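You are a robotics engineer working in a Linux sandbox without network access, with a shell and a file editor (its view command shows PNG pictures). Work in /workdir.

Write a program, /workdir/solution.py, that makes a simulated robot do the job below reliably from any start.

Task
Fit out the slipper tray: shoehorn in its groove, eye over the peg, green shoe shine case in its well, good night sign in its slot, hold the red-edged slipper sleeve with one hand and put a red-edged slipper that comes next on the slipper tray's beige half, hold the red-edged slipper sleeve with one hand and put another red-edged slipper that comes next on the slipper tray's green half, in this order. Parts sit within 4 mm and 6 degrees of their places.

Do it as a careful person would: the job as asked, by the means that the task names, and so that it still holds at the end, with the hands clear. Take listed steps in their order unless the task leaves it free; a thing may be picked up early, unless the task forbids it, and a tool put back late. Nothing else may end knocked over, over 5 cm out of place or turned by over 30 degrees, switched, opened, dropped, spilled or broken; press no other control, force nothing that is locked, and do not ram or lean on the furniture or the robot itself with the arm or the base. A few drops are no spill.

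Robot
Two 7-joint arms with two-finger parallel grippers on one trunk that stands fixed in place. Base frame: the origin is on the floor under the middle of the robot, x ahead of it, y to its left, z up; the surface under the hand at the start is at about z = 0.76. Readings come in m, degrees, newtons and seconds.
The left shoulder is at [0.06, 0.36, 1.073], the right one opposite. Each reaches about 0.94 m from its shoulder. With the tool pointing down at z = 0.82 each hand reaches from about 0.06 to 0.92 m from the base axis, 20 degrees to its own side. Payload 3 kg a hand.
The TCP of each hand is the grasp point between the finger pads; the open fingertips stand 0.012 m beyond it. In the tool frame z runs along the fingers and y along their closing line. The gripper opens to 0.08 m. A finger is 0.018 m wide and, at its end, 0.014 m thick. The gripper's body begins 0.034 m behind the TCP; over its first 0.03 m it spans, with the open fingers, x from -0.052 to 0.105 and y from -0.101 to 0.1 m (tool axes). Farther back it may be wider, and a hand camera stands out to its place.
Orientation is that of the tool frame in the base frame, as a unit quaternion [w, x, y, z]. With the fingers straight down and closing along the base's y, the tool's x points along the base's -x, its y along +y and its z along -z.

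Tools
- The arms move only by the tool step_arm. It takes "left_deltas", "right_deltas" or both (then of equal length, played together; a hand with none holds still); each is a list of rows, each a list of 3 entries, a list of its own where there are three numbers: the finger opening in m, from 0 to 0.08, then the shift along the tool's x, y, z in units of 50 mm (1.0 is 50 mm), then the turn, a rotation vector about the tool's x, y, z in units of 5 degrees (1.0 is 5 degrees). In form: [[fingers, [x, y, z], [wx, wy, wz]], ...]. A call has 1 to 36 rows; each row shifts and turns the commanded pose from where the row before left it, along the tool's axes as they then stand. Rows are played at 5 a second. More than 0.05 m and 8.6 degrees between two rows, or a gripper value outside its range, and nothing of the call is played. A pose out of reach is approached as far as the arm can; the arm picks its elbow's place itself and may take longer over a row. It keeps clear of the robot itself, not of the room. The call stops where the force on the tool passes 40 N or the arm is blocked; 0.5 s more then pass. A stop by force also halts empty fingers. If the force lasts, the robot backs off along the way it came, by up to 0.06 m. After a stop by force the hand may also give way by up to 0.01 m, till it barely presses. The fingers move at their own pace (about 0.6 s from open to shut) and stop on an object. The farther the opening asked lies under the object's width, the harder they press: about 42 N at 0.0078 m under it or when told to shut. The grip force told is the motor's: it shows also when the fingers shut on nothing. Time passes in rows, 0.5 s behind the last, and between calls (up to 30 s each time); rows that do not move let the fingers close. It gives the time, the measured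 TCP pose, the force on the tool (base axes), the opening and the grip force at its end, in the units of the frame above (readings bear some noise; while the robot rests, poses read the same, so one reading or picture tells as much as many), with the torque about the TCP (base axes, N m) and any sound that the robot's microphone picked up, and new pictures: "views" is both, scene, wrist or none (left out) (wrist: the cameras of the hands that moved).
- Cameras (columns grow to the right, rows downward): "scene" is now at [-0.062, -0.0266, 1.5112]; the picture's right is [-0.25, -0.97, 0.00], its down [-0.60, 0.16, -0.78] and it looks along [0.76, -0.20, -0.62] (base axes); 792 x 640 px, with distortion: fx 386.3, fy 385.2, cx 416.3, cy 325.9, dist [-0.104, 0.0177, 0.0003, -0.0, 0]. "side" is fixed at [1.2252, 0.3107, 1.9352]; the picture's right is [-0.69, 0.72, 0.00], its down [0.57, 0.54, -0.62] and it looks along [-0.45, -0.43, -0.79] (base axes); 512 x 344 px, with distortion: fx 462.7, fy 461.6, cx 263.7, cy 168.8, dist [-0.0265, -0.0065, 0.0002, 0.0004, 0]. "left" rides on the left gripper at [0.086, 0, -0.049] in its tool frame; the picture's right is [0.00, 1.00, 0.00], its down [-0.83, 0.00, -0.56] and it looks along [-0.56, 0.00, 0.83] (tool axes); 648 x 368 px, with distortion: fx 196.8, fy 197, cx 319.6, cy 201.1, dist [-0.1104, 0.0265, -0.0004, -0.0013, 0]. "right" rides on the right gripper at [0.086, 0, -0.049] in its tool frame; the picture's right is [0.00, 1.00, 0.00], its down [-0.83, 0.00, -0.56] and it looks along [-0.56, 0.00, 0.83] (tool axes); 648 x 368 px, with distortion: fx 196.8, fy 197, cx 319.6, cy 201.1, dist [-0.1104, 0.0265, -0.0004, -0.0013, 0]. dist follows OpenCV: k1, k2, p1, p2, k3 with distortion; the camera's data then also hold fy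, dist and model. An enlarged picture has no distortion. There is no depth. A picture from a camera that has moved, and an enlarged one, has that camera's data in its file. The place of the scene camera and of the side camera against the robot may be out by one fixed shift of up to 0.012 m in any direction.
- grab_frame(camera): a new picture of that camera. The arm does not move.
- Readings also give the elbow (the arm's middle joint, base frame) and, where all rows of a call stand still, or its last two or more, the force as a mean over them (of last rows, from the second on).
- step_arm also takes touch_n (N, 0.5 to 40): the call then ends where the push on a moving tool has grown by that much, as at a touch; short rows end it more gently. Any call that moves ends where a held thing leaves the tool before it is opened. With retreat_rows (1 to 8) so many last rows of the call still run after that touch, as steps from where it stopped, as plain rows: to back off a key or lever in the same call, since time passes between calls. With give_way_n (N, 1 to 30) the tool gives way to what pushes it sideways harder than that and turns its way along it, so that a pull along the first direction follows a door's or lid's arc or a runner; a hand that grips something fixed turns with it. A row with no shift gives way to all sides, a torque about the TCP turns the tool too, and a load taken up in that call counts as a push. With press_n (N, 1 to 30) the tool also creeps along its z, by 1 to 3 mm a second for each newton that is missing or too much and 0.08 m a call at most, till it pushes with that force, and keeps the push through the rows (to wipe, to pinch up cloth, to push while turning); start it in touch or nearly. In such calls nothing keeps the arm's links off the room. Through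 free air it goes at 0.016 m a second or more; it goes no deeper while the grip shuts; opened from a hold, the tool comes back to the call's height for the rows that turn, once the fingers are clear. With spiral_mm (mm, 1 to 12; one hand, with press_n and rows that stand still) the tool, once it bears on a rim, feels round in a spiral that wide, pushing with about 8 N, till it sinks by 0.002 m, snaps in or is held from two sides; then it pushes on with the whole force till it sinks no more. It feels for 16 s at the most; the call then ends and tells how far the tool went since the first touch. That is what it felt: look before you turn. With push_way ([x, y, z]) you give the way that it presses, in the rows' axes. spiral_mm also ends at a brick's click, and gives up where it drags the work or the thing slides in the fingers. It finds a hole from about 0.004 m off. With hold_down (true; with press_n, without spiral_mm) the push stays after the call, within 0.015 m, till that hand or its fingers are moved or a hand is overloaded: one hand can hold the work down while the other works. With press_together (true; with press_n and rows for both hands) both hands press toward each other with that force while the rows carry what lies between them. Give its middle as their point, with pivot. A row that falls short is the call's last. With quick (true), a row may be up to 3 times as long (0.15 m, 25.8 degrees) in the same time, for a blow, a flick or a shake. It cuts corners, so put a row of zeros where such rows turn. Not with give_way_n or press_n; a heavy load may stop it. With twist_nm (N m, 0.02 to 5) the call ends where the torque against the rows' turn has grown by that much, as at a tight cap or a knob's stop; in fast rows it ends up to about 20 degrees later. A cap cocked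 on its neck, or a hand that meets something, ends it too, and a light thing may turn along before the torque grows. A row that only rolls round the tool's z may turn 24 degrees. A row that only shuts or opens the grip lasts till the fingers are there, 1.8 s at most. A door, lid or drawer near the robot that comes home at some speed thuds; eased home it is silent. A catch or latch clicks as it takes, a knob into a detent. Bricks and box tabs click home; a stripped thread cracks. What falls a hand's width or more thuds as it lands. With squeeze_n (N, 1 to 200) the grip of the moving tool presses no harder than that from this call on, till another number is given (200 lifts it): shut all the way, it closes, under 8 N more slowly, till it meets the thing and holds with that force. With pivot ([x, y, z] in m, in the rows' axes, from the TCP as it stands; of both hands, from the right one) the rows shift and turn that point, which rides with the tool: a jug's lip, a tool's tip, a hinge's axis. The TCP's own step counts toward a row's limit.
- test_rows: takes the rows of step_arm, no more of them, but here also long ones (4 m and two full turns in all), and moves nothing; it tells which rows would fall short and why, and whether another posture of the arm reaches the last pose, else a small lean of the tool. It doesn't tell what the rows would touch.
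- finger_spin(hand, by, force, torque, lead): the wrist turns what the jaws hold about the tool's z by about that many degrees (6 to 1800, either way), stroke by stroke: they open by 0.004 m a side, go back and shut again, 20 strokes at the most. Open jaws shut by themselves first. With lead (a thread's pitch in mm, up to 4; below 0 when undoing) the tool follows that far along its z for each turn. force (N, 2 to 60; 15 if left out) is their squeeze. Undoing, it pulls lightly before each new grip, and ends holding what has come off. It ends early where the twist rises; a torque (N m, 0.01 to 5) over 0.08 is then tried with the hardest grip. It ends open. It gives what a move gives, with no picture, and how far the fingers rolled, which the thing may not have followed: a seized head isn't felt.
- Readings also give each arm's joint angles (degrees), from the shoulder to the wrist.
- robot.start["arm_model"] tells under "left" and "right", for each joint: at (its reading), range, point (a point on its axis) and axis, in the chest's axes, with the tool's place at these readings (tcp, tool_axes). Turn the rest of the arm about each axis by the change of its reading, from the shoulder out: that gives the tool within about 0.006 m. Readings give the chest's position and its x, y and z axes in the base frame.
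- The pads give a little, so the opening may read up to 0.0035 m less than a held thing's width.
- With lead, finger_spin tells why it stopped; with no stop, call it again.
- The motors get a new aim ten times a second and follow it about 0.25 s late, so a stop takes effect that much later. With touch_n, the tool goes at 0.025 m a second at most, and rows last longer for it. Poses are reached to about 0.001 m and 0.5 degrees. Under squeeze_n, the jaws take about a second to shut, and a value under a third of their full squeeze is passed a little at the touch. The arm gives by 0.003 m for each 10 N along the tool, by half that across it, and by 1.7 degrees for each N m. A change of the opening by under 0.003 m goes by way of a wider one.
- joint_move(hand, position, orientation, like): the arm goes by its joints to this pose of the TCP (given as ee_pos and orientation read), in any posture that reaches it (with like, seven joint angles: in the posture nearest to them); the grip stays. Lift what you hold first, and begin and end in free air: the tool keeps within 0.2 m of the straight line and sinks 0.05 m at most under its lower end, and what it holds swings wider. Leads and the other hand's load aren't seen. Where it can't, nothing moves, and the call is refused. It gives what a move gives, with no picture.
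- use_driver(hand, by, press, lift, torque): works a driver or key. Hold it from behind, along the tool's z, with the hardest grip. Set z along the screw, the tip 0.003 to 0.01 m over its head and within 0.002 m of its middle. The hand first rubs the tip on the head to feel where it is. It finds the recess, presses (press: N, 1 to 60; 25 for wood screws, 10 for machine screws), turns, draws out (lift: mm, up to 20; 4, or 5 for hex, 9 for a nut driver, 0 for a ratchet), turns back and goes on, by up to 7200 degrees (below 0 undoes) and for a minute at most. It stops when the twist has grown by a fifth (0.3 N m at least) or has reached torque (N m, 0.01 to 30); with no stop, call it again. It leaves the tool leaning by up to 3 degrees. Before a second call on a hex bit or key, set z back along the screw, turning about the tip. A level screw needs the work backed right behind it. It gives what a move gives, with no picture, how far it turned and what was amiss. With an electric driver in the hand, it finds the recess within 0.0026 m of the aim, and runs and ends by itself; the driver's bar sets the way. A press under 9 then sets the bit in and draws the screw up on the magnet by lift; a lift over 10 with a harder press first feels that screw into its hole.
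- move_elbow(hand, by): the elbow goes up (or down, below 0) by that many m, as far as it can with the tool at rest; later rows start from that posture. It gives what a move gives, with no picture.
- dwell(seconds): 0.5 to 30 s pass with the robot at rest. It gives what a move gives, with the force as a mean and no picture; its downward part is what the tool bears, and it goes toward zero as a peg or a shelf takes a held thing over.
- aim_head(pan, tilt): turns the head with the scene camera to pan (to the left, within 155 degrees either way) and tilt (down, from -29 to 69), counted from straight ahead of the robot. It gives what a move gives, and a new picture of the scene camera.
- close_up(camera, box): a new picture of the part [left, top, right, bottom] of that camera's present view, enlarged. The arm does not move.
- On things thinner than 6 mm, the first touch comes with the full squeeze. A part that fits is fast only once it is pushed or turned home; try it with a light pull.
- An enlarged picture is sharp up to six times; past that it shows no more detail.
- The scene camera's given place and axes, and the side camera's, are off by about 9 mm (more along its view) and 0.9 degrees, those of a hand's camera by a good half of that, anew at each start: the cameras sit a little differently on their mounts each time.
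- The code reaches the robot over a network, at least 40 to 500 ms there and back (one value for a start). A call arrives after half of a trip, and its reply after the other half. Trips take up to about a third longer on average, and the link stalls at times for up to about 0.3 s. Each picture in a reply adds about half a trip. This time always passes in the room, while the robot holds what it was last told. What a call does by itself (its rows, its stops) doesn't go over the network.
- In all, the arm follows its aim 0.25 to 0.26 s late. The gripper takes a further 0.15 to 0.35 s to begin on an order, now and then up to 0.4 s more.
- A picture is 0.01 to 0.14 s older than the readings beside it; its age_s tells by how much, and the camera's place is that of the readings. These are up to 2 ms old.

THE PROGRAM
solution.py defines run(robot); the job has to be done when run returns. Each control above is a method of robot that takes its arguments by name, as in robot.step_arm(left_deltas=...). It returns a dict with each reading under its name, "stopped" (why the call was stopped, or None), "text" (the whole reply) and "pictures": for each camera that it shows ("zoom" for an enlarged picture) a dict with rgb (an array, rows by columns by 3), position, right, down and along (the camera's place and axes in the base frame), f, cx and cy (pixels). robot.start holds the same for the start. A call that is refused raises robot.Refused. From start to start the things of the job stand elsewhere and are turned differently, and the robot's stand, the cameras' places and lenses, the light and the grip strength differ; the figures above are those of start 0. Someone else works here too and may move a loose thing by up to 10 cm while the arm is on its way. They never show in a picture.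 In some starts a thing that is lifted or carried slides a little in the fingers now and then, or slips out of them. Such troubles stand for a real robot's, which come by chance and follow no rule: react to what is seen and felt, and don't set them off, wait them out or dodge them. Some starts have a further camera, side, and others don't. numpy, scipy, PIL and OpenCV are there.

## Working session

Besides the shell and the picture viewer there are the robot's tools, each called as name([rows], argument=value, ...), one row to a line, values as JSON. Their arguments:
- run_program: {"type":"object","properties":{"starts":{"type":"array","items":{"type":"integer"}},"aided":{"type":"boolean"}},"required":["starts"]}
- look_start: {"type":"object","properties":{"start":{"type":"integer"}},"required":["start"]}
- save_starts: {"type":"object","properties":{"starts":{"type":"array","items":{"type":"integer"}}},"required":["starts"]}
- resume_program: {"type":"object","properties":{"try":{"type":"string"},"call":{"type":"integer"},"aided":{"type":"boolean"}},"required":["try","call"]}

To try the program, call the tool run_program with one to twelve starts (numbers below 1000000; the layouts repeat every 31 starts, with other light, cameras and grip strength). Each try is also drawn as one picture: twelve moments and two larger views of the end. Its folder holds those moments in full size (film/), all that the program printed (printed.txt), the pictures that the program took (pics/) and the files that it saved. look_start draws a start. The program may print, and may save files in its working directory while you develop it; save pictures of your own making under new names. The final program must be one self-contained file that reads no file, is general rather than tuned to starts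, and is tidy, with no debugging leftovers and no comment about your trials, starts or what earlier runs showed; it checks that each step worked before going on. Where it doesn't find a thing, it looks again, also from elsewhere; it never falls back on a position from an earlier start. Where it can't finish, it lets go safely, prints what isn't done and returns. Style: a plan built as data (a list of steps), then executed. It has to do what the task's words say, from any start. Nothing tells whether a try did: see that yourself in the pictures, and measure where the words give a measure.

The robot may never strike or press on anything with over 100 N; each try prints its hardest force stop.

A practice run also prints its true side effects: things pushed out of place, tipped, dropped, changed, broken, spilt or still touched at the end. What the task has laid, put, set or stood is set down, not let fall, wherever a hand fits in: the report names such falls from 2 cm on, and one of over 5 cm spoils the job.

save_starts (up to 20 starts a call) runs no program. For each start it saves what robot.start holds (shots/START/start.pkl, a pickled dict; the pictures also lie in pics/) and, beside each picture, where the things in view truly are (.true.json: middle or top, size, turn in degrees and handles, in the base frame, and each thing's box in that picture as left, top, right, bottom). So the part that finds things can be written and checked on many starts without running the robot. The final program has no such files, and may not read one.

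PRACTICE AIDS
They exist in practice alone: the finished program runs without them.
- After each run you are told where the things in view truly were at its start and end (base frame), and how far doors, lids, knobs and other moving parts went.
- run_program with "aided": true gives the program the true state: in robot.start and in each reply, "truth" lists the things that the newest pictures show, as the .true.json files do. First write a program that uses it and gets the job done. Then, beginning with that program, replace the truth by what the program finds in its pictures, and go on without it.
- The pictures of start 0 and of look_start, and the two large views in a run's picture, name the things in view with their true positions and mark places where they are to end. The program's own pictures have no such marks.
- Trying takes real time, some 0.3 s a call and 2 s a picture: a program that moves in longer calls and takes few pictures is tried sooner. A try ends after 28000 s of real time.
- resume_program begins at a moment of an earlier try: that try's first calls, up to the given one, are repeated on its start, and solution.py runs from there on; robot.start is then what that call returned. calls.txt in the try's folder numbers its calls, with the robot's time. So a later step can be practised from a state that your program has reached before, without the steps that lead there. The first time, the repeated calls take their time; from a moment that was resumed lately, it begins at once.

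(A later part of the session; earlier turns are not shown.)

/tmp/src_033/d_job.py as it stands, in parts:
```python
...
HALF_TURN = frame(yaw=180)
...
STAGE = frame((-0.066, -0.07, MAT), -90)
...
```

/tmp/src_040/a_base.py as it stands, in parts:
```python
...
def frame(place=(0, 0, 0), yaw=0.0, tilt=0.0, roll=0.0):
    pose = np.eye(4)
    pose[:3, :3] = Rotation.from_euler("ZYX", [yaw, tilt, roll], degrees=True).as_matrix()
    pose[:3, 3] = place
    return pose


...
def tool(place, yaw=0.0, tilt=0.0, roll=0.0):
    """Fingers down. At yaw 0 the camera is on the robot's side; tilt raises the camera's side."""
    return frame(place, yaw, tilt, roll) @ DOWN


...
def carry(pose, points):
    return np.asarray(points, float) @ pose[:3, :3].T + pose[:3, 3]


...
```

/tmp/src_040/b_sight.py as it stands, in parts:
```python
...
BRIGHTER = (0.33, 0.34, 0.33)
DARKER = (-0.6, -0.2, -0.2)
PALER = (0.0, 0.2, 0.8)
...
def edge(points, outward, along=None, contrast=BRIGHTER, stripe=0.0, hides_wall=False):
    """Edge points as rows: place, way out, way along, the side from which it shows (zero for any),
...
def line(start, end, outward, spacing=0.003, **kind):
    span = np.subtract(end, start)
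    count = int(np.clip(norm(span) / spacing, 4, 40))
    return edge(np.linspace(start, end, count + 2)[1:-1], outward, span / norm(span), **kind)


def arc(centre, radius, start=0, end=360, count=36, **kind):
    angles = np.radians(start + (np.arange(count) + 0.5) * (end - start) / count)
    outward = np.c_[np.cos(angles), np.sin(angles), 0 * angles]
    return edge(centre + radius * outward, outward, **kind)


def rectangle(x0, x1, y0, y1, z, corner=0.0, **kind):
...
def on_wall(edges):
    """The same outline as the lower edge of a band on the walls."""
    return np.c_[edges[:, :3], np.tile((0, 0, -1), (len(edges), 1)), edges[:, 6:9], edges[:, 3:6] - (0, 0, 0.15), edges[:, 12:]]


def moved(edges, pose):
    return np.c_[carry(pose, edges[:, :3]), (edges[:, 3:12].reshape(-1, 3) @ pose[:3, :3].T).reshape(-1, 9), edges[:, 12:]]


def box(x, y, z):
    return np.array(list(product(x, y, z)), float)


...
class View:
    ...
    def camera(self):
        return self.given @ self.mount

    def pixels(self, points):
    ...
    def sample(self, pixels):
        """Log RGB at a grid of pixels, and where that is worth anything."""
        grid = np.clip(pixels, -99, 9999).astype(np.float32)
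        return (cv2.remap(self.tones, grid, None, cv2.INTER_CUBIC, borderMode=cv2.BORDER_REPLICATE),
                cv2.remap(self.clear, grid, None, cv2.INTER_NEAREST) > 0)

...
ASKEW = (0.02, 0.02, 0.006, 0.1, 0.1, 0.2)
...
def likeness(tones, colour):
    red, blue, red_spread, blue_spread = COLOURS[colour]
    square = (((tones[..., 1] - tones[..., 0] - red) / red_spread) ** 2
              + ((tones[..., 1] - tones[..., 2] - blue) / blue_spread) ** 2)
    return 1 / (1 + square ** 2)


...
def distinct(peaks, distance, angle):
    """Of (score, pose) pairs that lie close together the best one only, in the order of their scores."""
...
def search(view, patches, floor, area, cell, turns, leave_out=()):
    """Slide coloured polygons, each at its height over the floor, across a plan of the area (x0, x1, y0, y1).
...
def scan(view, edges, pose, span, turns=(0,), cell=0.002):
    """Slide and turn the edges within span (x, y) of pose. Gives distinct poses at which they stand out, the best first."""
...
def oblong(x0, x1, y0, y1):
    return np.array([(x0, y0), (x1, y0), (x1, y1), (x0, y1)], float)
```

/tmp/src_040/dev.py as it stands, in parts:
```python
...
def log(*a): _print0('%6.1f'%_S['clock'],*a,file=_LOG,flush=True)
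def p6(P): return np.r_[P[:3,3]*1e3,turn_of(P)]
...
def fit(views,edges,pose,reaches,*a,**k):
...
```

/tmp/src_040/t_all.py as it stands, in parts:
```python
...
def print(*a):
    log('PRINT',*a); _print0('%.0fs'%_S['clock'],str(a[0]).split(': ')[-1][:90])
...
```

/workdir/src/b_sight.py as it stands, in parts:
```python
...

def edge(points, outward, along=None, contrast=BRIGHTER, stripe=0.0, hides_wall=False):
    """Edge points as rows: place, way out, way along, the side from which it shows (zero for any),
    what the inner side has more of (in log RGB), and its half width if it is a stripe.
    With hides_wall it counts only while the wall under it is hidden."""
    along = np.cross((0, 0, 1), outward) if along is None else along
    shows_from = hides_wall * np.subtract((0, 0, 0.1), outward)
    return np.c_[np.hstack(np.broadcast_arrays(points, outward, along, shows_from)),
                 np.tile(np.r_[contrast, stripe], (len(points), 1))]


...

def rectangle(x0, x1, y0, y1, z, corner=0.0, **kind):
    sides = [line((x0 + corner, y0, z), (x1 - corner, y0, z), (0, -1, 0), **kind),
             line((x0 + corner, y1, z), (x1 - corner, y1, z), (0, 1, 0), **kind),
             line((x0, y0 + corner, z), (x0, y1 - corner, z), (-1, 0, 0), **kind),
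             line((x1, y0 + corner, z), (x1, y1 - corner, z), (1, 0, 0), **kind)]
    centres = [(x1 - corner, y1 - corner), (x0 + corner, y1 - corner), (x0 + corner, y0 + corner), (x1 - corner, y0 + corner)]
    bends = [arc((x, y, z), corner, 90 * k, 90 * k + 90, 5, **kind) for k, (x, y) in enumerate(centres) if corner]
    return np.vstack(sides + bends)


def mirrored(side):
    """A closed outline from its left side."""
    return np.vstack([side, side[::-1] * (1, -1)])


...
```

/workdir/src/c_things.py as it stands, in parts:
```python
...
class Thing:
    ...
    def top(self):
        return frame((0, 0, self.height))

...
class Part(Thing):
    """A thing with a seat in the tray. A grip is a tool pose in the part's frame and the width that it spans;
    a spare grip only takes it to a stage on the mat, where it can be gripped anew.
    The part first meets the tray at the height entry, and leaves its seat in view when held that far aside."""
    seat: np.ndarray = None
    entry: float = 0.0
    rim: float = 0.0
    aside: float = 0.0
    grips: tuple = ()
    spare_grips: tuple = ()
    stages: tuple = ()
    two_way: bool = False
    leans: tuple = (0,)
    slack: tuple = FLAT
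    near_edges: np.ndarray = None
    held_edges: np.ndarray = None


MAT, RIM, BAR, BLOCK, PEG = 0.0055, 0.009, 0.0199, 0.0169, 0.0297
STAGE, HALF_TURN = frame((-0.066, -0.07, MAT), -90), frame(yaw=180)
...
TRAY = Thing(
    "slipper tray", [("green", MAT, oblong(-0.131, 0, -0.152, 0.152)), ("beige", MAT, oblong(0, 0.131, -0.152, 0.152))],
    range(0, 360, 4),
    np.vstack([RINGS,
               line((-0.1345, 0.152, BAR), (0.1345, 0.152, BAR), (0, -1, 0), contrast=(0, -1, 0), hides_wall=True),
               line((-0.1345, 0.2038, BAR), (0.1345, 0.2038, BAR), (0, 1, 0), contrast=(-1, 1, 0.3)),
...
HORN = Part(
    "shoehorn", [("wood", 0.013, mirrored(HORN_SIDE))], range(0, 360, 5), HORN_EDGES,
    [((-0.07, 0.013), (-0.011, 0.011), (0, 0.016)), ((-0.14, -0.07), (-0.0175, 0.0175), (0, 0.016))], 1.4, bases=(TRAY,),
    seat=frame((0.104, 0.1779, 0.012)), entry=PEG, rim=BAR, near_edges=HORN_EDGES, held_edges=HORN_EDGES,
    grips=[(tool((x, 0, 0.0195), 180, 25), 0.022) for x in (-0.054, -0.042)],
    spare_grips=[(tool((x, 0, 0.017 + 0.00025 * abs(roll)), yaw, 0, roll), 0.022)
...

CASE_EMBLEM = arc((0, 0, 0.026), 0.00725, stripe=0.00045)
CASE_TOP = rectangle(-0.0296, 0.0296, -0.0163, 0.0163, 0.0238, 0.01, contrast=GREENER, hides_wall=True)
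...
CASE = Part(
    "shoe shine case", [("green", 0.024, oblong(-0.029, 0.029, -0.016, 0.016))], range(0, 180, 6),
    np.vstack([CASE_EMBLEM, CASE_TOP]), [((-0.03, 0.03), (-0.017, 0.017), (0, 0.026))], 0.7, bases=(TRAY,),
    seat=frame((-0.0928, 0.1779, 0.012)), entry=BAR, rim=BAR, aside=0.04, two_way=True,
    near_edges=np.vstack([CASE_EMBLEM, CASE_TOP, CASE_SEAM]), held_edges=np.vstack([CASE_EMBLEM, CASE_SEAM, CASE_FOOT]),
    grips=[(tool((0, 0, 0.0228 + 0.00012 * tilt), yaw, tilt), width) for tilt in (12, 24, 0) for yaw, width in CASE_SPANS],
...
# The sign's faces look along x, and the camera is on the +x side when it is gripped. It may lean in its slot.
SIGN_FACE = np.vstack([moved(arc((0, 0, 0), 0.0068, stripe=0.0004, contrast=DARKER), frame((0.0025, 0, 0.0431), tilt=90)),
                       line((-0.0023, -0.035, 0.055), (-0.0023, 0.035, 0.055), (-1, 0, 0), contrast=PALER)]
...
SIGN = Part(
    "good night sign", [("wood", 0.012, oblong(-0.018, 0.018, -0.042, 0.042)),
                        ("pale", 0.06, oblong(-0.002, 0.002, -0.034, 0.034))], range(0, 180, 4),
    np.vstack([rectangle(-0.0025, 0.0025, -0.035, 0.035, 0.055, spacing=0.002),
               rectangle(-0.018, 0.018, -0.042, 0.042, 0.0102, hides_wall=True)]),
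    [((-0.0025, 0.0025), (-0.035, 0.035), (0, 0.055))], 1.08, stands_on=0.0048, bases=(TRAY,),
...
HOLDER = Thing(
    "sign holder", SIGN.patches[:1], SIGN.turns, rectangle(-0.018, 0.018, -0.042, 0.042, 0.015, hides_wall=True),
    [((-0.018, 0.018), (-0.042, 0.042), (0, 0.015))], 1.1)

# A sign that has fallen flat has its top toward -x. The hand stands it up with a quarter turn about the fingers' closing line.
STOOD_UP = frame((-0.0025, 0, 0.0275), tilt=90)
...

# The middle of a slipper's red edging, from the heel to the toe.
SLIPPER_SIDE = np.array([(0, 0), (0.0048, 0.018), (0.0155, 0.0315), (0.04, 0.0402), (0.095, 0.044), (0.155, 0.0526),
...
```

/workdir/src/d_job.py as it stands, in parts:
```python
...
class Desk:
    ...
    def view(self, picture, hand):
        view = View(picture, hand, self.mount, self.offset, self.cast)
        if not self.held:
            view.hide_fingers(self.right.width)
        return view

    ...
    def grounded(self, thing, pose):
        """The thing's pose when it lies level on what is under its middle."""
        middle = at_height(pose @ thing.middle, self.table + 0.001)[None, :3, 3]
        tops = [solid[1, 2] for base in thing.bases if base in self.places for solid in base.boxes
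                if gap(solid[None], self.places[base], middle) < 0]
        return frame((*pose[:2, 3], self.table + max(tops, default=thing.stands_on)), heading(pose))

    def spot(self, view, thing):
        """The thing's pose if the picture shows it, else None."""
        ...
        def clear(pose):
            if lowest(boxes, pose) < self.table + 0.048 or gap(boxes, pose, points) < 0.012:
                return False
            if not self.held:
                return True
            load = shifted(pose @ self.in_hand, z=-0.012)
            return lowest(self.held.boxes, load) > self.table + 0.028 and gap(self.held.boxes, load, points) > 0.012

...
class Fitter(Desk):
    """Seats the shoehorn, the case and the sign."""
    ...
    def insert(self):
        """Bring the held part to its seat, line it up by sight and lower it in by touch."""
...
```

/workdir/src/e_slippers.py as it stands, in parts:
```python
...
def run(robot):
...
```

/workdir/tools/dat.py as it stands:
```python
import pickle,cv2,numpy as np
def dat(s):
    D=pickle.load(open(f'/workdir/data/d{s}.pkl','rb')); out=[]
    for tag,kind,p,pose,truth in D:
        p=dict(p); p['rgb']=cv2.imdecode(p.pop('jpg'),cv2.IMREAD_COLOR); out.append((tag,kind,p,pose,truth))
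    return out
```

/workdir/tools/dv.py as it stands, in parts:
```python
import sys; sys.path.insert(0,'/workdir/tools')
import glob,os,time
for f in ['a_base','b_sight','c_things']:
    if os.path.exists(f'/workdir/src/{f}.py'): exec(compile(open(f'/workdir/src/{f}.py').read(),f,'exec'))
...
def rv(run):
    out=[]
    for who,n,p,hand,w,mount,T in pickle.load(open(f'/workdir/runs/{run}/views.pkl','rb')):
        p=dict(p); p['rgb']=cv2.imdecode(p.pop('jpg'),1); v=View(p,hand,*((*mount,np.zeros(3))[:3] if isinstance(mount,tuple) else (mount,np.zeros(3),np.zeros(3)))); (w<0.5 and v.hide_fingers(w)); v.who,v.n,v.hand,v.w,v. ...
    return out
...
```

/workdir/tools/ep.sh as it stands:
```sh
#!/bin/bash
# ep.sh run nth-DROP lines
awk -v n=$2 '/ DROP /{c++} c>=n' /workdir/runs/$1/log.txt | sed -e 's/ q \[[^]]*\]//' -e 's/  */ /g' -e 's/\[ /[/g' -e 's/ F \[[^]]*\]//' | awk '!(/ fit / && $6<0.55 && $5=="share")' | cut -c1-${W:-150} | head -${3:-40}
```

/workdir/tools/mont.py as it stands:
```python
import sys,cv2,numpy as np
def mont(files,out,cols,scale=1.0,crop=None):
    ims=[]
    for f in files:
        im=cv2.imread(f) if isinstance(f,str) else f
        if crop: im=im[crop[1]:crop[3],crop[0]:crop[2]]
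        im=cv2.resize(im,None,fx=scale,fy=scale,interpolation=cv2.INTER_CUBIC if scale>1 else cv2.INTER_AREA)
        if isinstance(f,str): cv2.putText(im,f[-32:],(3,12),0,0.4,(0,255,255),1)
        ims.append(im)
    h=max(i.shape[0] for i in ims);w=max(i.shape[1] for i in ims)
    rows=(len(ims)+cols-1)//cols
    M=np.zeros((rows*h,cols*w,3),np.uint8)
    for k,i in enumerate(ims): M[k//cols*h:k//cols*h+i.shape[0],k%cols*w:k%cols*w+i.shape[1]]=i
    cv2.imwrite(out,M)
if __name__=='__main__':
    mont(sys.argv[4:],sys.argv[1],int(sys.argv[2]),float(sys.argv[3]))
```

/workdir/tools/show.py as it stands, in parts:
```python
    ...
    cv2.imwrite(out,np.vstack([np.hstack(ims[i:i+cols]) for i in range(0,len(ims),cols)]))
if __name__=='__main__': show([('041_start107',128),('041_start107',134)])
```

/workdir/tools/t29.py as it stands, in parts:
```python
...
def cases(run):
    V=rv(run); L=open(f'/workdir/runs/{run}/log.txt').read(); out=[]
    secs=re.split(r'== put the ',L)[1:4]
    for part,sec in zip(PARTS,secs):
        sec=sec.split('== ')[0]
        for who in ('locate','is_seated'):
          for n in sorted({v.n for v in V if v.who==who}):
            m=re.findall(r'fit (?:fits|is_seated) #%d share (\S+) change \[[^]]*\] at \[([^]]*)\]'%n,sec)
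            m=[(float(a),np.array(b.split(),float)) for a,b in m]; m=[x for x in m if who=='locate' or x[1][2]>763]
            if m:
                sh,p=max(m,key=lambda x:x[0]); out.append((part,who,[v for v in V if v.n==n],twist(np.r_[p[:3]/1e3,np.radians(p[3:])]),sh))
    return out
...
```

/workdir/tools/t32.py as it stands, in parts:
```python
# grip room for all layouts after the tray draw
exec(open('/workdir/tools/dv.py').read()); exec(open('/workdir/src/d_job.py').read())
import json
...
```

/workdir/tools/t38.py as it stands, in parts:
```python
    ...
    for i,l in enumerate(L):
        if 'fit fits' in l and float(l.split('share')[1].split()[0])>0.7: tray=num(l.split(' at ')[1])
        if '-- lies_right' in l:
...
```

View /tmp/a.png

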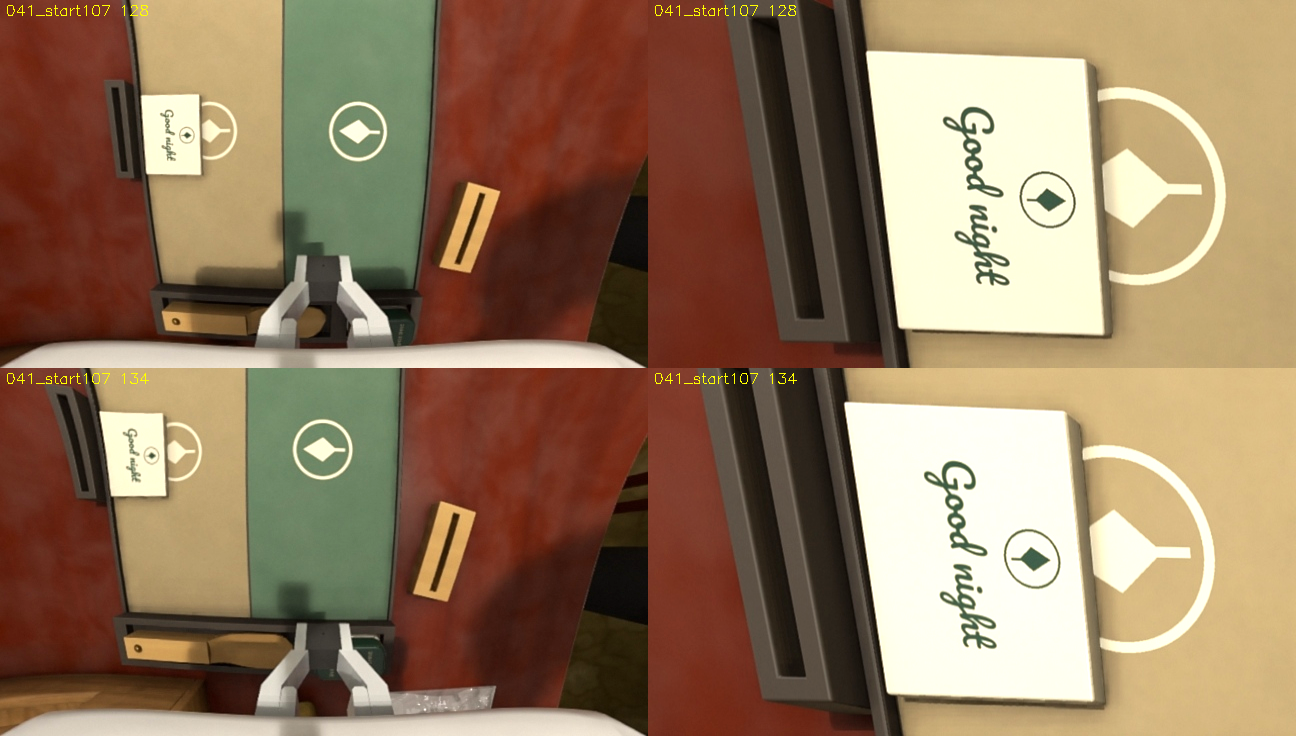

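```bash
cd /workdir && tools/ep.sh 041_start108 3 60 | grep -v "travel r" | head -30; echo ....; awk '$1>182' runs/041_start111/log.txt | sed -e 's/ q \[[^]]*\]//' -e 's/  */ /g' | awk '!(/ fit / && $6<0.55 && $5=="share")' | grep -v "travel r"| cut -c1-150 | head -12; echo ....;  tools/ep.sh 041_start109 1 60 | grep -v "travel r" | head -24
```

```text
 242.4 DROP good night sign [845.8 -141.1 841.5 184.3 40. -0. ] part [845. -141.1 801.8 -0.2 0.1 4.1]
 242.4 TRUE {'name': 'good night sign', 'centre': [0.846, -0.141, 0.792], 'yaw': -86.0, 'tilt': 0, 'foot_top_z': [0.765, 0.82]}
 242.4 PRINT put the good night sign in its slot: dropped
 243.9 #149 move<_drop_move<regroup r 1 [845.9 -140.8 850. 184.3 40. -0. ] w80.2/0.0 g0/16 
 263.3 fit rummage #161 share 0.72 change [-12.8 1.2 0.9 1.4 11.8 -1.8] at [833.3 -142.1 766.9 0.6 11.9 6.1]
 263.3 fit rummage #163 share 0.65 change [0.2 0.4 0.1 0.4 -0.5 0.5] at [833.5 -141.7 766.9 1. 11.4 6.6]
 267.1 fit rummage #165 share 0.75 change [-13. -1.5 0.3 -3. 13.3 -2.8] at [833.2 -143.7 766.3 -3.4 13.2 1.2]
 267.1 fit rummage #167 share 0.61 change [-0.1 -0.1 -0. -0.3 0.2 0.5] at [833.1 -143.9 766.3 -3.7 13.4 1.7]
 278.1 spot good night sign None
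 282.0 spot good night sign None
 286.9 spot good night sign [618.3 -32.6 765.3 -0. 0. 19.1]
 294.5 fit <genexpr> #181 share 0.57 change [-2.2 2.9 0. 0. 0.1 -2. ] at [659.4 -57.1 766. 0. 0.1 -0.9]
 294.5 fit <genexpr> #181 share 0.57 change [2.3 2.9 0. 0. -4.6 -2. ] at [659.1 -57.1 766. -0.1 0.4 -0.9]
 299.2 spot good night sign [617.9 -33.4 765.3 0. -0. 19.4]
 308.0 fit <genexpr> #188 share 0.60 change [-4.4 3.5 -0. 0. 3.6 3.9] at [646. -56.5 767.6 0.9 13.6 -0.7]
 313.1 spot good night sign None
 324.1 fit rummage #193 share 0.78 change [-12.8 0.2 1.1 0.6 11.9 1.5] at [833.3 -142.2 767.1 0.1 12. 5.5]
 324.1 fit rummage #195 share 0.65 change [0.1 0.6 0.1 0.8 -0.5 1.2] at [833.3 -141.6 767.1 1.1 11.5 6.6]
 327.8 fit rummage #197 share 0.76 change [-12.8 -1.8 0.2 -2.8 13.4 -2.6] at [833.5 -144. 766.1 -3.3 13.3 1.4]
 327.8 fit rummage #199 share 0.65 change [-0.2 -0. 0.2 -0.1 0.2 0.7] at [833.3 -144.1 766.4 -3.3 13.6 2.1]
 332.0 fit rummage #201 share 0.71 change [-22.4 -6.8 0.2 -4.5 26.5 2.9] at [747.3 -352.7 769.7 -24.9 17. 93.1]
 336.1 fit rummage #205 share 0.72 change [-14.6 -16.5 13.4 -15.4 23.7 4.3] at [818.7 -344.3 782.9 -31.2 6.1 94.2]
 341.4 spot good night sign None
 345.4 spot good night sign None
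 350.3 spot good night sign [618.4 -32.8 765.3 -0. 0. 19. ]
 358.0 fit <genexpr> #217 share 0.55 change [-5.5 0.5 -0. -0. 4.3 4.3] at [646.2 -56.5 767.8 1. 14.3 -0.7]
 362.7 fit <genexpr> #220 share 0.55 change [0.2 -0.1 0. 0. 0.1 3.7] at [662.8 -51.7 766.2 0.4 5.1 -1.3]
 362.7 spot good night sign None
 373.7 fit rummage #222 share 0.75 change [-13. 1.4 1.4 1.5 11.7 -1.7] at [833. -141.9 767.3 0.6 11.8 6.3]
 373.7 fit rummage #224 share 0.66 change [0.5 0.4 -0.3 0.5 -0.2 0.7] at [833.4 -141.5 767. 1.2 11.6 6.9]
....
 182.7 #150 move<_drop_move<regroup r 1 [ 924.4 -275.4 850.3 178.3 39.9 -0.2] F [1.7, 1.1, -0.4] w80.1/0.1 g0/17 
 188.0 fit rummage #154 share 1.00 change [-5.4 2.2 -4.4 1.8 -1.9 0.3] at [ 882.5 -278.6 761.2 -3. -2.8 -179.7]
 188.0 fit rummage #156 share 0.85 change [-0. -0. 0.2 -0.3 0.1 -0. ] at [ 882.5 -278.6 761.4 -2.9 -2.3 -179.7]
 191.8 spot fallen sign None
 194.6 spot fallen sign None
 198.3 spot fallen sign None
 201.7 spot fallen sign None
 208.0 spot fallen sign None
 212.2 spot fallen sign None
 212.2 PRINT put the good night sign in its slot: the fallen sign is nowhere to be seen
 214.0 #169 move<_drop_move<regroup r 1 [ 722.9 -249.1 1025.7 -0.2 0. 0.1] F [-0.6, -0.2, -0.4] w80.1/0.1 g0/18 
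 217.2 fit rummage #171 share 0.63 change [ 8.5 -4.3 -5.3 -0.6 2.5 0.5] at [ 885.7 -279.9 760.3 -0.6 2.5 0.5]
....
 75.5 DROP shoehorn [771. -31.2 834.7 184.9 24.6 -0.2] part [825.2 -26.4 814.6 0.1 0. 5.1]
 75.5 TRUE {'name': 'shoehorn', 'centre': [0.728, -0.048, 0.775], 'yaw': -81.0, 'tilt': 2, 'foot_top_z': [0.765, 0.785]}
 75.5 PRINT put the shoehorn in its groove, eye over the peg: dropped
 76.8 #58 move<_drop_move<regroup r 1 [771.9 -30.8 850.7 185. 24.6 -0.3] w79.9/0.0 g0/25 
 80.1 fit rummage #60 share 0.69 change [1.7 -0.3 -3.8 -3.2 5.3 -4.5] at [869.3 -29.3 761.9 -3.4 5.2 0.5]
 80.1 fit rummage #60 share 0.75 change [9. 0.2 -1.5 -0.4 -0.5 -1.3] at [734.8 -44.9 764.2 -0.8 0.5 -171.3]
 80.1 fit rummage #62 share 0.61 change [0.4 0.2 -0. 0.1 -0.6 0.1] at [734.4 -45.2 764.2 -1.7 0.2 -171.1]
 88.5 fit rummage #68 share 0.55 change [-5.1 3.7 3.2 0.3 -2.6 3.3] at [906.8 -315.9 768.9 0.1 -2.6 -1.7]
 92.4 spot shoehorn [791. -36.9 765.7 -0. 0. 8. ]
 94.6 spot shoehorn [791.4 -36.8 765.7 -0. 0. 7.8]
 94.6 spot shoe shine case [632.6 -143.7 760.2 -0. -0. 86.1]
 94.6 spot good night sign [638.1 10.8 765. 0. -0. 176.1]
 98.6 spot shoehorn [791.5 -37.1 765.7 -0. 0. 7.7]
 98.6 spot shoe shine case [632.7 -144. 760.2 -0. -0. 86.3]
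 98.6 spot good night sign [638.3 10.2 765. 0. -0. 176.1]
 102.8 spot shoehorn [791.4 -37. 765.7 -0. 0. 7.8]
 102.8 spot shoe shine case [632.7 -144.1 760.2 -0. -0. 86.2]
 102.8 spot good night sign [638.3 10.3 765. 0. -0. 175.9]
 106.8 spot shoehorn [791.3 -36.4 765.7 -0. 0. 8.4]
 106.8 spot shoe shine case [632.4 -143.9 760.2 -0. -0. 86.3]
 106.8 spot good night sign [638.1 10.8 765. 0. -0. 176.1]
 110.9 spot shoehorn [791.4 -36.7 765.7 -0. 0. 8.2]
 110.9 spot shoe shine case [632.5 -143.7 760.2 -0. -0. 86.9]
 110.9 spot good night sign [638.2 10.7 765. 0. -0. 176.3]
```

```bash
cd /workdir && cat > /tmp/m2.py <<'E'
import sys; sys.path.insert(0,'/workdir/tools')
from dv import *
def near(run,p,n0,n1,k=3,half=45):
    out=[]
    for v in rv(run):
        if n0<=v.n<=n1 and not v.zoom:
            u=v.pixels(np.array([p]))[0]; d=norm(v.camera[:3,3]-p)
            if 20<u[0]<630 and 20<u[1]<350 and v.clear[int(u[1]),int(u[0])]: out.append((d,v,u))
    out.sort(key=lambda o:o[0]); ims=[]; last=[]
    for d,v,u in out:
        if any(norm(v.camera[:3,3]-c)<0.03 for c in last): continue
        last.append(v.camera[:3,3]); h=int(half*0.2/d)
        im=cv2.getRectSubPix(v.picture['rgb'],(2*h,2*h),tuple(map(float,u))); im=cv2.resize(np.clip(im[...,::-1]*1.3,0,255).astype(np.uint8),(250,250),interpolation=cv2.INTER_CUBIC)
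        cv2.putText(im,f'{run[9:]} #{v.n} {d:.2f}',(3,12),0,0.4,(0,255,255)); ims.append(im)
    ims=(ims+[np.zeros((250,250,3),np.uint8)]*k)[:k]
    return np.hstack(ims)
def span(run,k):
    L=open(f'runs/{run}/log.txt').read().split('\n'); idx=[i for i,l in enumerate(L) if ' DROP ' in l]+[len(L)-1]
    import re
    ns=[int(re.search(r'#(\d+)',l).group(1)) for l in L[idx[k]:idx[k+1]] if re.search(r'#(\d+)',l)]
    return ns[0],ns[-1]
if __name__=='__main__':
    rows=[near('041_start105',(0.565,-0.281,0.773),*span('041_start105',1),k=5),near('041_start106',(0.709,-0.248,0.795),*span('041_start106',1),k=5),near('041_start110',(0.708,0.043,0.773),*span('041_start110',1),k=5),near('041_start109',(0.687,0.007,0.79),*span('041_start109',1),k=5),near('041_start112',(0.751,-0.027,0.79),*span('041_start112',0),k=5,half=90)]
    cv2.imwrite('/tmp/a.png',np.vstack(rows))
E
cp /tmp/m2.py tools/near.py; python3 tools/near.py
```

```text
(no output)
```

View /tmp/a.png

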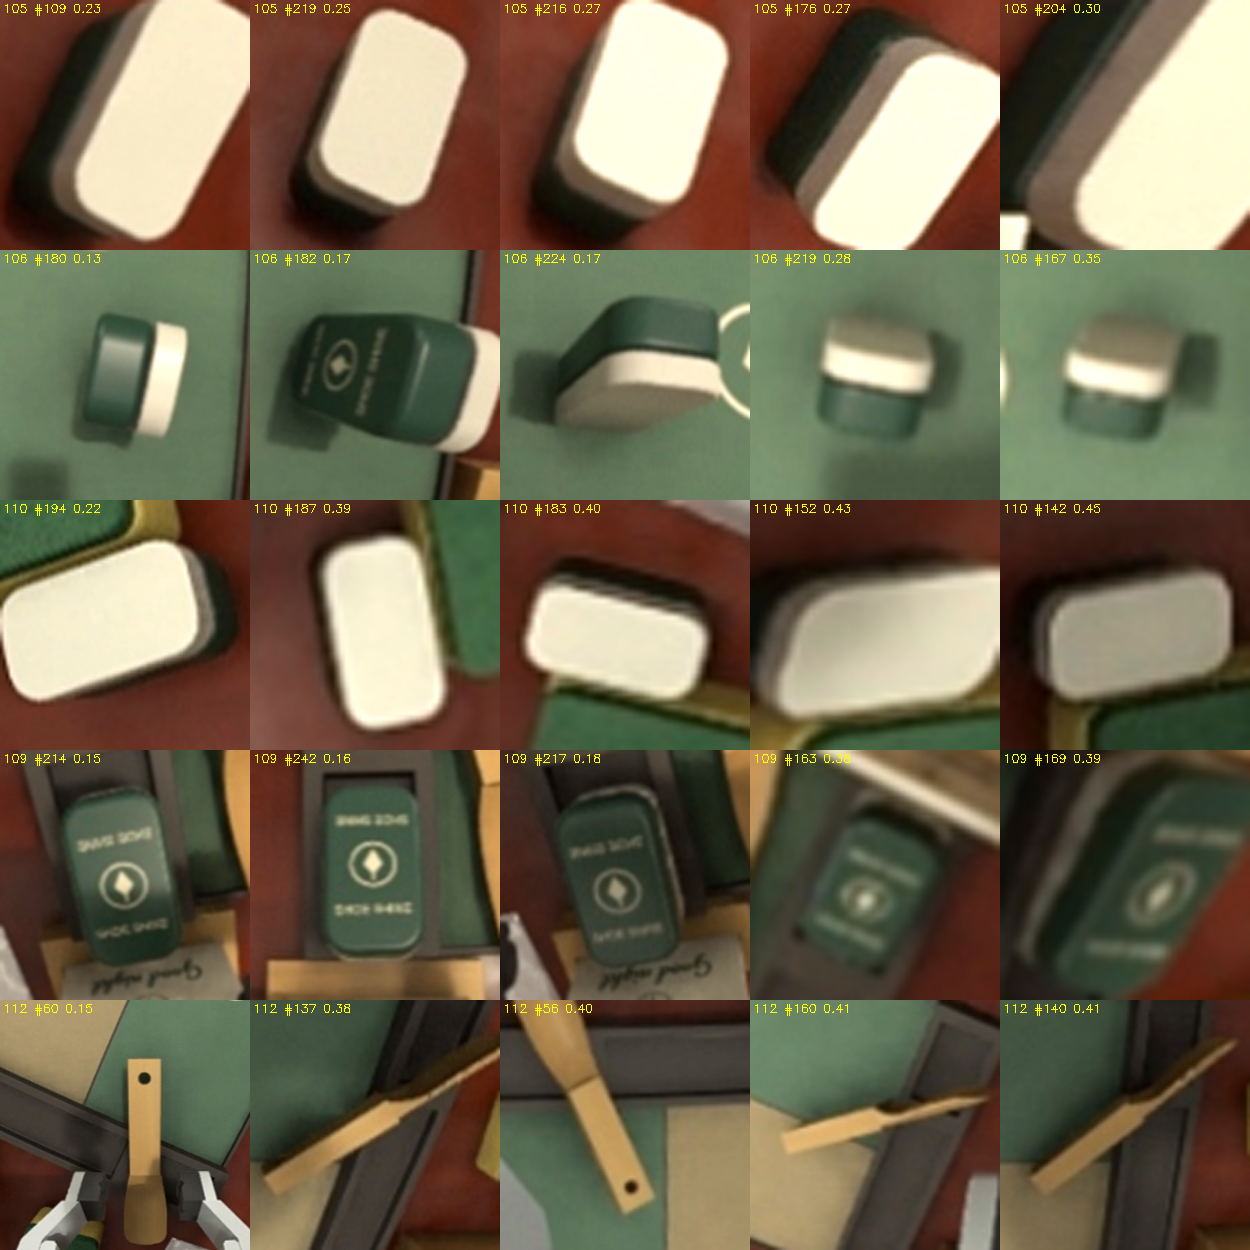

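```bash
cd /workdir && cp -r src /tmp/src_041 && python3 - <<'E'
def sub(f,old,new):
    s=open(f).read(); assert s.count(old)==1,(f,old,s.count(old)); open(f,'w').write(s.replace(old,new))
def cut(f,a,b,new):
    s=open(f).read(); i=s.index(a); j=s.index(b,i) if b else len(s); open(f,'w').write(s[:i]+new+s[j:])
A,B,C,D,E=('src/'+n+'.py' for n in('a_base','b_sight','c_things','d_job','e_slippers'))
# edges
sub(B,'''def edge(points, outward, along=None, contrast=BRIGHTER, stripe=0.0, hides_wall=False):''','''def edge(points, outward, along=None, contrast=BRIGHTER, stripe=0.0, shows_from=(0, 0, 0), hides_wall=False):''')
sub(B,'''    shows_from = hides_wall * np.subtract((0, 0, 0.1), outward)
''','''    shows_from = np.subtract((0, 0, 0.1), outward) if hides_wall else shows_from
''')
cut(B,"def rectangle(","def mirrored",'''def rectangle(x0, x1, y0, y1, z, corner=0.0, spacing=0.003, **kind):
    left, right, low, high = x0 + corner, x1 - corner, y0 + corner, y1 - corner
    sides = [line((left, y, z), (right, y, z), (0, out, 0), spacing, **kind) for y, out in ((y0, -1), (y1, 1))]
    sides += [line((x, low, z), (x, high, z), (out, 0, 0), spacing, **kind) for x, out in ((x0, -1), (x1, 1))]
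    bends = [arc((x, y, z), corner, 90 * k, 90 * k + 90, int(corner * np.pi / 2 / spacing), **kind)
             for k, (x, y) in enumerate([(right, high), (left, high), (left, low), (right, low)])]
    return np.vstack(sides + bends)


''')
sub(C,"CASE_EMBLEM = arc((0, 0, 0.026), 0.00725, stripe=0.00045)","CASE_EMBLEM = arc((0, 0, 0.026), 0.00725, stripe=0.00045, shows_from=(0, 0, 1))")
sub(C,"SIGN_FACE = np.vstack([moved(arc((0, 0, 0), 0.0068, stripe=0.0004, contrast=DARKER), frame((0.0025, 0, 0.0431), tilt=90)),",
 "SIGN_EMBLEM = arc((0, 0, 0), 0.0068, stripe=0.0004, contrast=DARKER, shows_from=(0, 0, 1))\nSIGN_FACE = np.vstack([moved(SIGN_EMBLEM, frame((0.0025, 0, 0.0431), tilt=90)),")
cut(C,"# A sign that has fallen flat","# The middle of a slipper's",'''
def tumbled(name, becomes, size, pale, edges, grip, tip=65, turn=0, **kind):
    """A part that has come down on another side, where it has that size and shows a pale oblong on top.
    Gripped across y at the point grip and tipped that far over its +x edge, it becomes the other, turned by turn."""
    x, y, z = size[0] / 2, size[1] / 2, size[2]
    righted = frame((x, 0, z / 2), tilt=-90) @ frame(yaw=turn)
    return Part(name, [("pale", z, pale)], range(0, 360, 6), edges, [((-x, x), (-y, y), (0, z))], 0.0,
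                bases=(TRAY, HOLDER), slack=ASKEW, near_edges=edges, becomes=becomes, righted=righted,
                spare_grips=[(tool(grip, 0, tilt), 2 * y) for tilt in (-20, -16, -12)],
                stages=[STAGE @ frame((0, 0, 0), yaw, tip) @ frame((-x, 0, 0)) for yaw in (0, 180)], **kind)


CASE_BAND = np.vstack([CASE_EMBLEM] + [on_wall(rectangle(-0.03, 0.03, -0.0168, 0.0168, z, 0.01, 0.001, contrast=contrast))
                                       for z, contrast in ((0.0118, DARKER), (0.0001, BRIGHTER))])
CASE_ON_END = tumbled(
    "case on its end", CASE, (0.026, 0.034, 0.06), oblong(0.001, 0.013, -0.015, 0.015),
    moved(CASE_BAND, frame((0.013, 0, 0.03), tilt=-90)), (-0.002, 0, 0.042))
CASE_ON_SIDE = tumbled(
    "case on its side", CASE, (0.026, 0.06, 0.034), oblong(0.001, 0.013, -0.027, 0.027),
    moved(CASE_BAND, frame((0.013, 0, 0.017), 90, 0, -90) @ HALF_TURN), (-0.002, 0, 0.022), turn=90)
CASE_ON_LID = tumbled(
    "case on its lid", CASE_ON_SIDE, (0.034, 0.06, 0.026), oblong(-0.016, 0.016, -0.029, 0.029),
    rectangle(-0.0168, 0.0168, -0.0298, 0.0298, 0.026, 0.01, 0.0015), (-0.002, 0, 0.018), two_way=True)
FLAT_SIGN_EDGES = np.vstack([moved(SIGN_EMBLEM, frame((-0.0156, 0, 0.005))),
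                             rectangle(-0.0275, 0.0275, -0.035, 0.035, 0.005, contrast=PALER)])
FLAT_SIGN = tumbled(
    "fallen sign", SIGN, (0.055, 0.07, 0.005), oblong(-0.027, 0.027, -0.034, 0.034),
    FLAT_SIGN_EDGES, (-0.018, 0, 0.0155), tip=90, held_edges=FLAT_SIGN_EDGES)

# The ways in which each part may lie, the right way last.
LIES = [[HORN], [CASE_ON_LID, CASE_ON_SIDE, CASE_ON_END, CASE], [FLAT_SIGN, SIGN]]

''')
sub(C,"    held_edges: np.ndarray = None\n","    held_edges: np.ndarray = None\n    becomes: Thing = None\n    righted: np.ndarray = None\n")
sub(C,"frame((0.013, 0, 0.017), 90, 0, -90) @ HALF_TURN","frame((0.013, 0, 0.017), tilt=-90) @ frame(yaw=90)")
E
cat > tools/t40.py <<'E'
import sys; sys.path.insert(0,'/workdir/tools')
from near import *
exec(open('src/d_job.py').read())
def desk(tray):
    d=Fitter.__new__(Fitter); d.table=0.76; d.places={TRAY:tray}; d.in_tray=set(); return d
def sight(self,view,lies,spot):
    area = np.repeat(spot[:2, 3], 2) + (-0.17, 0.17, -0.17, 0.17); out=[]
    for part in lies:
        guesses = [pose for _, pose in search(view, part.patches[-1:], self.table+0.004, area, part.cell, part.turns)[:10]]
        if part is SIGN: guesses+=[p@HALF_TURN for p in guesses]
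        if part is CASE:
            guesses += [pose @ frame(yaw=turn) for pose in scan(view, CASE_EMBLEM, spot, (0.09, 0.1), cell=0.0015) for turn in range(0, 180, 15)]
        fits = [fit([view], part.near_edges, self.grounded(part, guess), (0.008, 0.004, 0.002), ASKEW, 0.0003, fewest=55) for guess in guesses]
        out+=[(s,p,part) for s,p in distinct([(share, pose) for pose, share in fits if share > 0.6], 0.006, 6)[:2]]
    return sorted(out,key=lambda o:-o[0])
def trayat(run,n):
    import re
    P=None
    for l in open(f'runs/{run}/log.txt'):
        if 'fit fits' in l and float(l.split('share')[1].split()[0])>0.7 and int(re.search(r'#(\d+)',l).group(1))<n:
            p=[float(x) for x in re.search(r' at \[(.*)\]',l).group(1).split()]; P=frame((p[0]/1e3,p[1]/1e3,0.76),p[5])
    return P
CASES=[('041_start105',1,(565,-281)),('041_start106',1,(709,-248)),('041_start110',1,(708,43)),('041_start109',1,(687,7)),('041_start108',1,(672,-61)),('041_start107',2,(889,-172)),('041_start108',2,(846,-141)),('041_start109',2,(790,-141)),('041_start110',2,(786,-170)),('041_start112',2,(646,-77))]
if __name__=='__main__':
  for run,k,xy in [CASES[int(a)] for a in sys.argv[1:]] or CASES:
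    n0,n1=span(run,k); V=[v for v in rv(run) if n0<=v.n<=n1 and v.who=='rummage']; d=desk(trayat(run,n0)); print('==',run,k,xy); seen=[]
    for i,v in enumerate(V):
        if v.zoom or any(norm(v.camera[:3,3]-c)<0.02 for c in seen): continue
        seen.append(v.camera[:3,3]); c=v.camera; spot=frame(c[:3,3]+c[:3,2]*(0.7655-c[2,3])/c[2,2]); t=time.time()
        o=sight(d,v,LIES[k],spot)
        print('  #%d'%v.n,(spot[:2,3]*1e3).round(),' | '.join('%s%.2f %s %s'%('*' if norm((p@part.middle)[:2,3]*1e3-xy)<12 else '',s,part.name[-6:],p6(p).round().astype(int).tolist()) for s,p,part in o[:3]))
E
python3 tools/t40.py
```

```text
== 041_start105 1 (565, -281)
  #109 [ 727. -220.] *1.00 ts lid [566, -281, 760, 1, -1, 157] | *1.00 ts lid [566, -281, 760, 1, 0, -23] | 0.84 s side [614, -108, 769, -6, 6, -82]
  #111 [ 807. -232.] 0.72 ts lid [720, -167, 793, -5, 11, 6] | 0.71 ts lid [720, -167, 793, -16, -8, -173] | 0.69 s side [917, -315, 786, -19, 3, 177]
  #113 [ 725. -395.] 0.77 ts lid [894, -535, 758, 0, 1, 86] | 0.77 ts lid [894, -535, 758, -1, 0, -94]
  #115 [ 843. -396.] 0.67 ts lid [966, -536, 761, 2, -2, 86] | 0.64 ts lid [823, -504, 766, -3, 32, -175]
== 041_start106 1 (709, -248)
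  #138 [ 720. -225.] 0.80 ts lid [564, -84, 761, -6, -9, -172] | 0.79 ts lid [564, -83, 761, -6, 4, 8]
  #140 [ 805. -236.] *0.88 ts end [712, -250, 764, -10, 5, 171] | 0.80 s side [906, -318, 787, -12, 4, 177] | 0.68 s side [874, -210, 779, -31, 15, 76]
  #142 [ 719. -400.] 0.81 ts lid [891, -534, 761, -2, 0, 87] | 0.81 ts lid [891, -534, 761, 0, -2, -93]
  #144 [ 841. -401.] 0.74 ts lid [910, -534, 759, 0, -2, 87] | 0.74 ts lid [910, -534, 759, 1, 0, -93]
== 041_start110 1 (708, 43)
  #113 [ 736. -127.] 0.76 s side [823, -98, 774, -19, -36, -99] | 0.75 s side [838, -103, 781, -17, -41, -104] | 0.69 ts lid [628, 18, 759, 7, -5, -120]
  #115 [ 776. -160.] 0.71 ts lid [907, -231, 772, 18, 7, 172] | 0.71 ts lid [907, -231, 772, -5, 12, -7] | 0.66 s side [876, -100, 771, -21, -25, -92]
  #117 [ 725. -307.] 0.69 ts lid [896, -437, 757, 1, 1, -94] | 0.68 ts lid [896, -437, 757, 1, -1, 86] | 0.67 ts end [781, -394, 773, -13, -16, -85]
  #119 [ 828. -312.] 0.65 ts lid [988, -446, 750, 5, 0, -93] | 0.64 ts lid [988, -446, 750, 0, -5, 87]
== 041_start109 1 (687, 7)
  #130 [722. -67.] 0.99 s side [774, -26, 793, 9, 4, -93] | 0.78 s side [771, -40, 785, 0, -5, 88] | 0.72 ts lid [806, -23, 785, -5, -1, 84]
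  #132 [ 754. -110.] 0.90 s side [860, -42, 762, -16, -25, -99] | 0.75 ts lid [866, -29, 782, 0, 3, -91] | 0.74 ts lid [866, -29, 782, 3, 0, 89]
  #134 [ 715. -242.] 0.79 ts lid [888, -386, 759, 2, 7, 84] | 0.79 ts lid [888, -386, 759, -7, 2, -96]
  #136 [ 814. -251.] 0.74 ts lid [979, -395, 756, -4, -2, -95] | 0.74 ts lid [979, -395, 756, -2, 4, 85]
== 041_start108 1 (672, -61)
  #101 [722. -74.] *0.97 e case [671, -60, 769, 6, 4, 83] | 0.86 ts lid [576, 63, 759, 0, -2, 89] | 0.86 ts lid [576, 63, 759, 2, 0, -91]
== 041_start107 2 (889, -172)
  #124 [ 814. -254.] 0.64 n sign [920, -407, 760, -1, -3, 88]
  #126 [ 756. -111.] *1.00 n sign [890, -172, 764, 0, 0, -2] | *0.69 n sign [890, -172, 764, -1, 0, 178]
  #130 [ 721. -244.] 0.74 t sign [747, -357, 760, -23, 16, 92]
  #132 [725. -69.] *1.00 n sign [890, -172, 765, 0, 0, -2] | *0.69 n sign [890, -172, 765, -1, 0, 178]
  #136 [616. -83.] 
== 041_start108 2 (846, -141)
  #151 [ 753. -116.] *0.92 t sign [847, -143, 765, -1, -4, -178]
  #153 [ 813. -259.] 
  #155 [723. -73.] *0.95 t sign [847, -143, 764, -2, -3, -178]
  #157 [ 720. -247.] 0.64 n sign [797, -375, 767, 0, 1, 93]
  #159 [616. -34.] 
== 041_start109 2 (790, -141)
  #253 [722. -67.] *1.00 n sign [790, -141, 764, 0, 0, 95] | *0.69 n sign [790, -141, 764, 0, 0, -85]
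== 041_start110 2 (786, -170)
  #209 [ 778. -160.] *1.00 n sign [786, -170, 764, 0, 0, -5] | *0.69 n sign [786, -170, 764, 0, 0, 175]
== 041_start112 2 (646, -77)
  #235 [720. -75.] *1.00 n sign [648, -77, 767, 0, -11, -2] | *0.69 n sign [648, -77, 767, -17, 0, 177]
```

```bash
cd /workdir && cat > tools/t41.py <<'E'
import sys; sys.path.insert(0,'/workdir/tools')
from t40 import *
def colour(view,part,pose):
    out=[]
    for c,level,corners in part.patches:
        if c=='wood' and part is SIGN: continue
        tones,clear=view.sample(view.pixels(carry(pose,box(*np.linspace(corners[0],corners[2],7)[1:-1].T,(min(level,part.height),))))[None]); out.append(likeness(tones,c)[0].mean())
    return out
for run,k,xy in CASES[:5]:
    n0,n1=span(run,k); V=[v for v in rv(run) if n0<=v.n<=n1 and v.who=='rummage']; d=desk(trayat(run,n0)); print('==',run,k,xy); seen=[]
    for i,v in enumerate(V):
        if v.zoom or any(norm(v.camera[:3,3]-c)<0.02 for c in seen): continue
        seen.append(v.camera[:3,3]); c=v.camera; spot=frame(c[:3,3]+c[:3,2]*(0.7655-c[2,3])/c[2,2]); area = np.repeat(spot[:2, 3], 2) + (-0.17, 0.17, -0.17, 0.17); o=[]
        for part in LIES[1][:3]:
            for rank,(sc,g) in enumerate(search(v,part.patches[-1:],0.764,area,part.cell,part.turns)[:12]):
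                p,s=fit([v], part.near_edges, d.grounded(part, g), (0.008, 0.004, 0.002), ASKEW, 0.0003, fewest=55)
                true=norm((p@part.middle)[:2,3]*1e3-xy)<12
                if s>0.72 or true: o.append((s,'%s%.2f/%.2f/%.2f r%d %s'%('*'*true,s,sc,colour(v,part,p)[0],rank,part.name[-4:])))
        print('  #%d'%v.n,' | '.join(t for _,t in sorted(o,reverse=True)[:6]))
E
python3 tools/t41.py
```

```text
== 041_start105 1 (565, -281)Traceback (most recent call last):
  File "/workdir/tools/t41.py", line 18, in <module>
    if s>0.72 or true: o.append((s,'%s%.2f/%.2f/%.2f r%d %s'%('*'*true,s,sc,colour(v,part,p)[0],rank,part.name[-4:])))
                                                              ~~~^~~~~
TypeError: can't multiply sequence by non-int of type 'numpy.bool'
```

```bash
cd /workdir && sed -i "s/'\*'\*true/'*'*int(true)/" tools/t41.py && python3 tools/t41.py
```

```text
== 041_start105 1 (565, -281)
  #109 *1.00/0.65/0.90 r1  lid | *1.00/0.65/0.90 r0  lid | *1.00/0.60/0.90 r2  lid | 0.84/0.52/0.98 r5 side | *0.46/0.52/0.89 r7  lid | *0.45/0.41/0.52 r8  lid
  #111 0.72/0.44/0.69 r7  lid
  #113 0.77/0.68/1.00 r1  lid | 0.77/0.68/1.00 r0  lid | *0.39/0.54/0.80 r10  lid | *0.39/0.54/0.79 r9  lid
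  #115 
== 041_start106 1 (709, -248)
  #138 0.80/0.48/1.00 r8  lid | 0.79/0.48/1.00 r7  lid
  #140 *0.88/0.58/0.92 r6  end | 0.82/0.45/0.80 r10 side | 0.80/0.47/0.61 r7 side | *0.42/0.58/0.89 r5  end
  #142 0.81/0.56/0.99 r5  lid | 0.81/0.56/0.99 r4  lid
  #144 0.74/0.61/0.99 r1  lid | 0.74/0.61/0.99 r0  lid
== 041_start110 1 (708, 43)
  #113 0.76/0.46/0.82 r7 side | 0.75/0.45/0.84 r8 side
  #115 
  #117 
  #119 
== 041_start109 1 (687, 7)
  #130 0.99/0.49/0.88 r2 side | 0.78/0.49/0.90 r3 side | 0.75/0.52/0.26 r1 side | 0.72/0.40/0.87 r7  lid | 0.72/0.40/0.87 r6  lid
  #132 0.90/0.45/0.95 r2 side | 0.75/0.56/0.76 r1  lid | 0.74/0.56/0.76 r0  lid
  #134 0.79/0.64/1.00 r1  lid | 0.79/0.64/1.00 r0  lid
  #136 0.74/0.58/0.99 r7  lid | 0.74/0.58/0.99 r6  lid
== 041_start108 1 (672, -61)
  #101 0.86/0.70/1.00 r1  lid | 0.86/0.70/1.00 r0  lid | 0.82/0.51/0.71 r3 side | 0.78/0.58/0.99 r3  lid | 0.77/0.58/0.99 r2  lid
```

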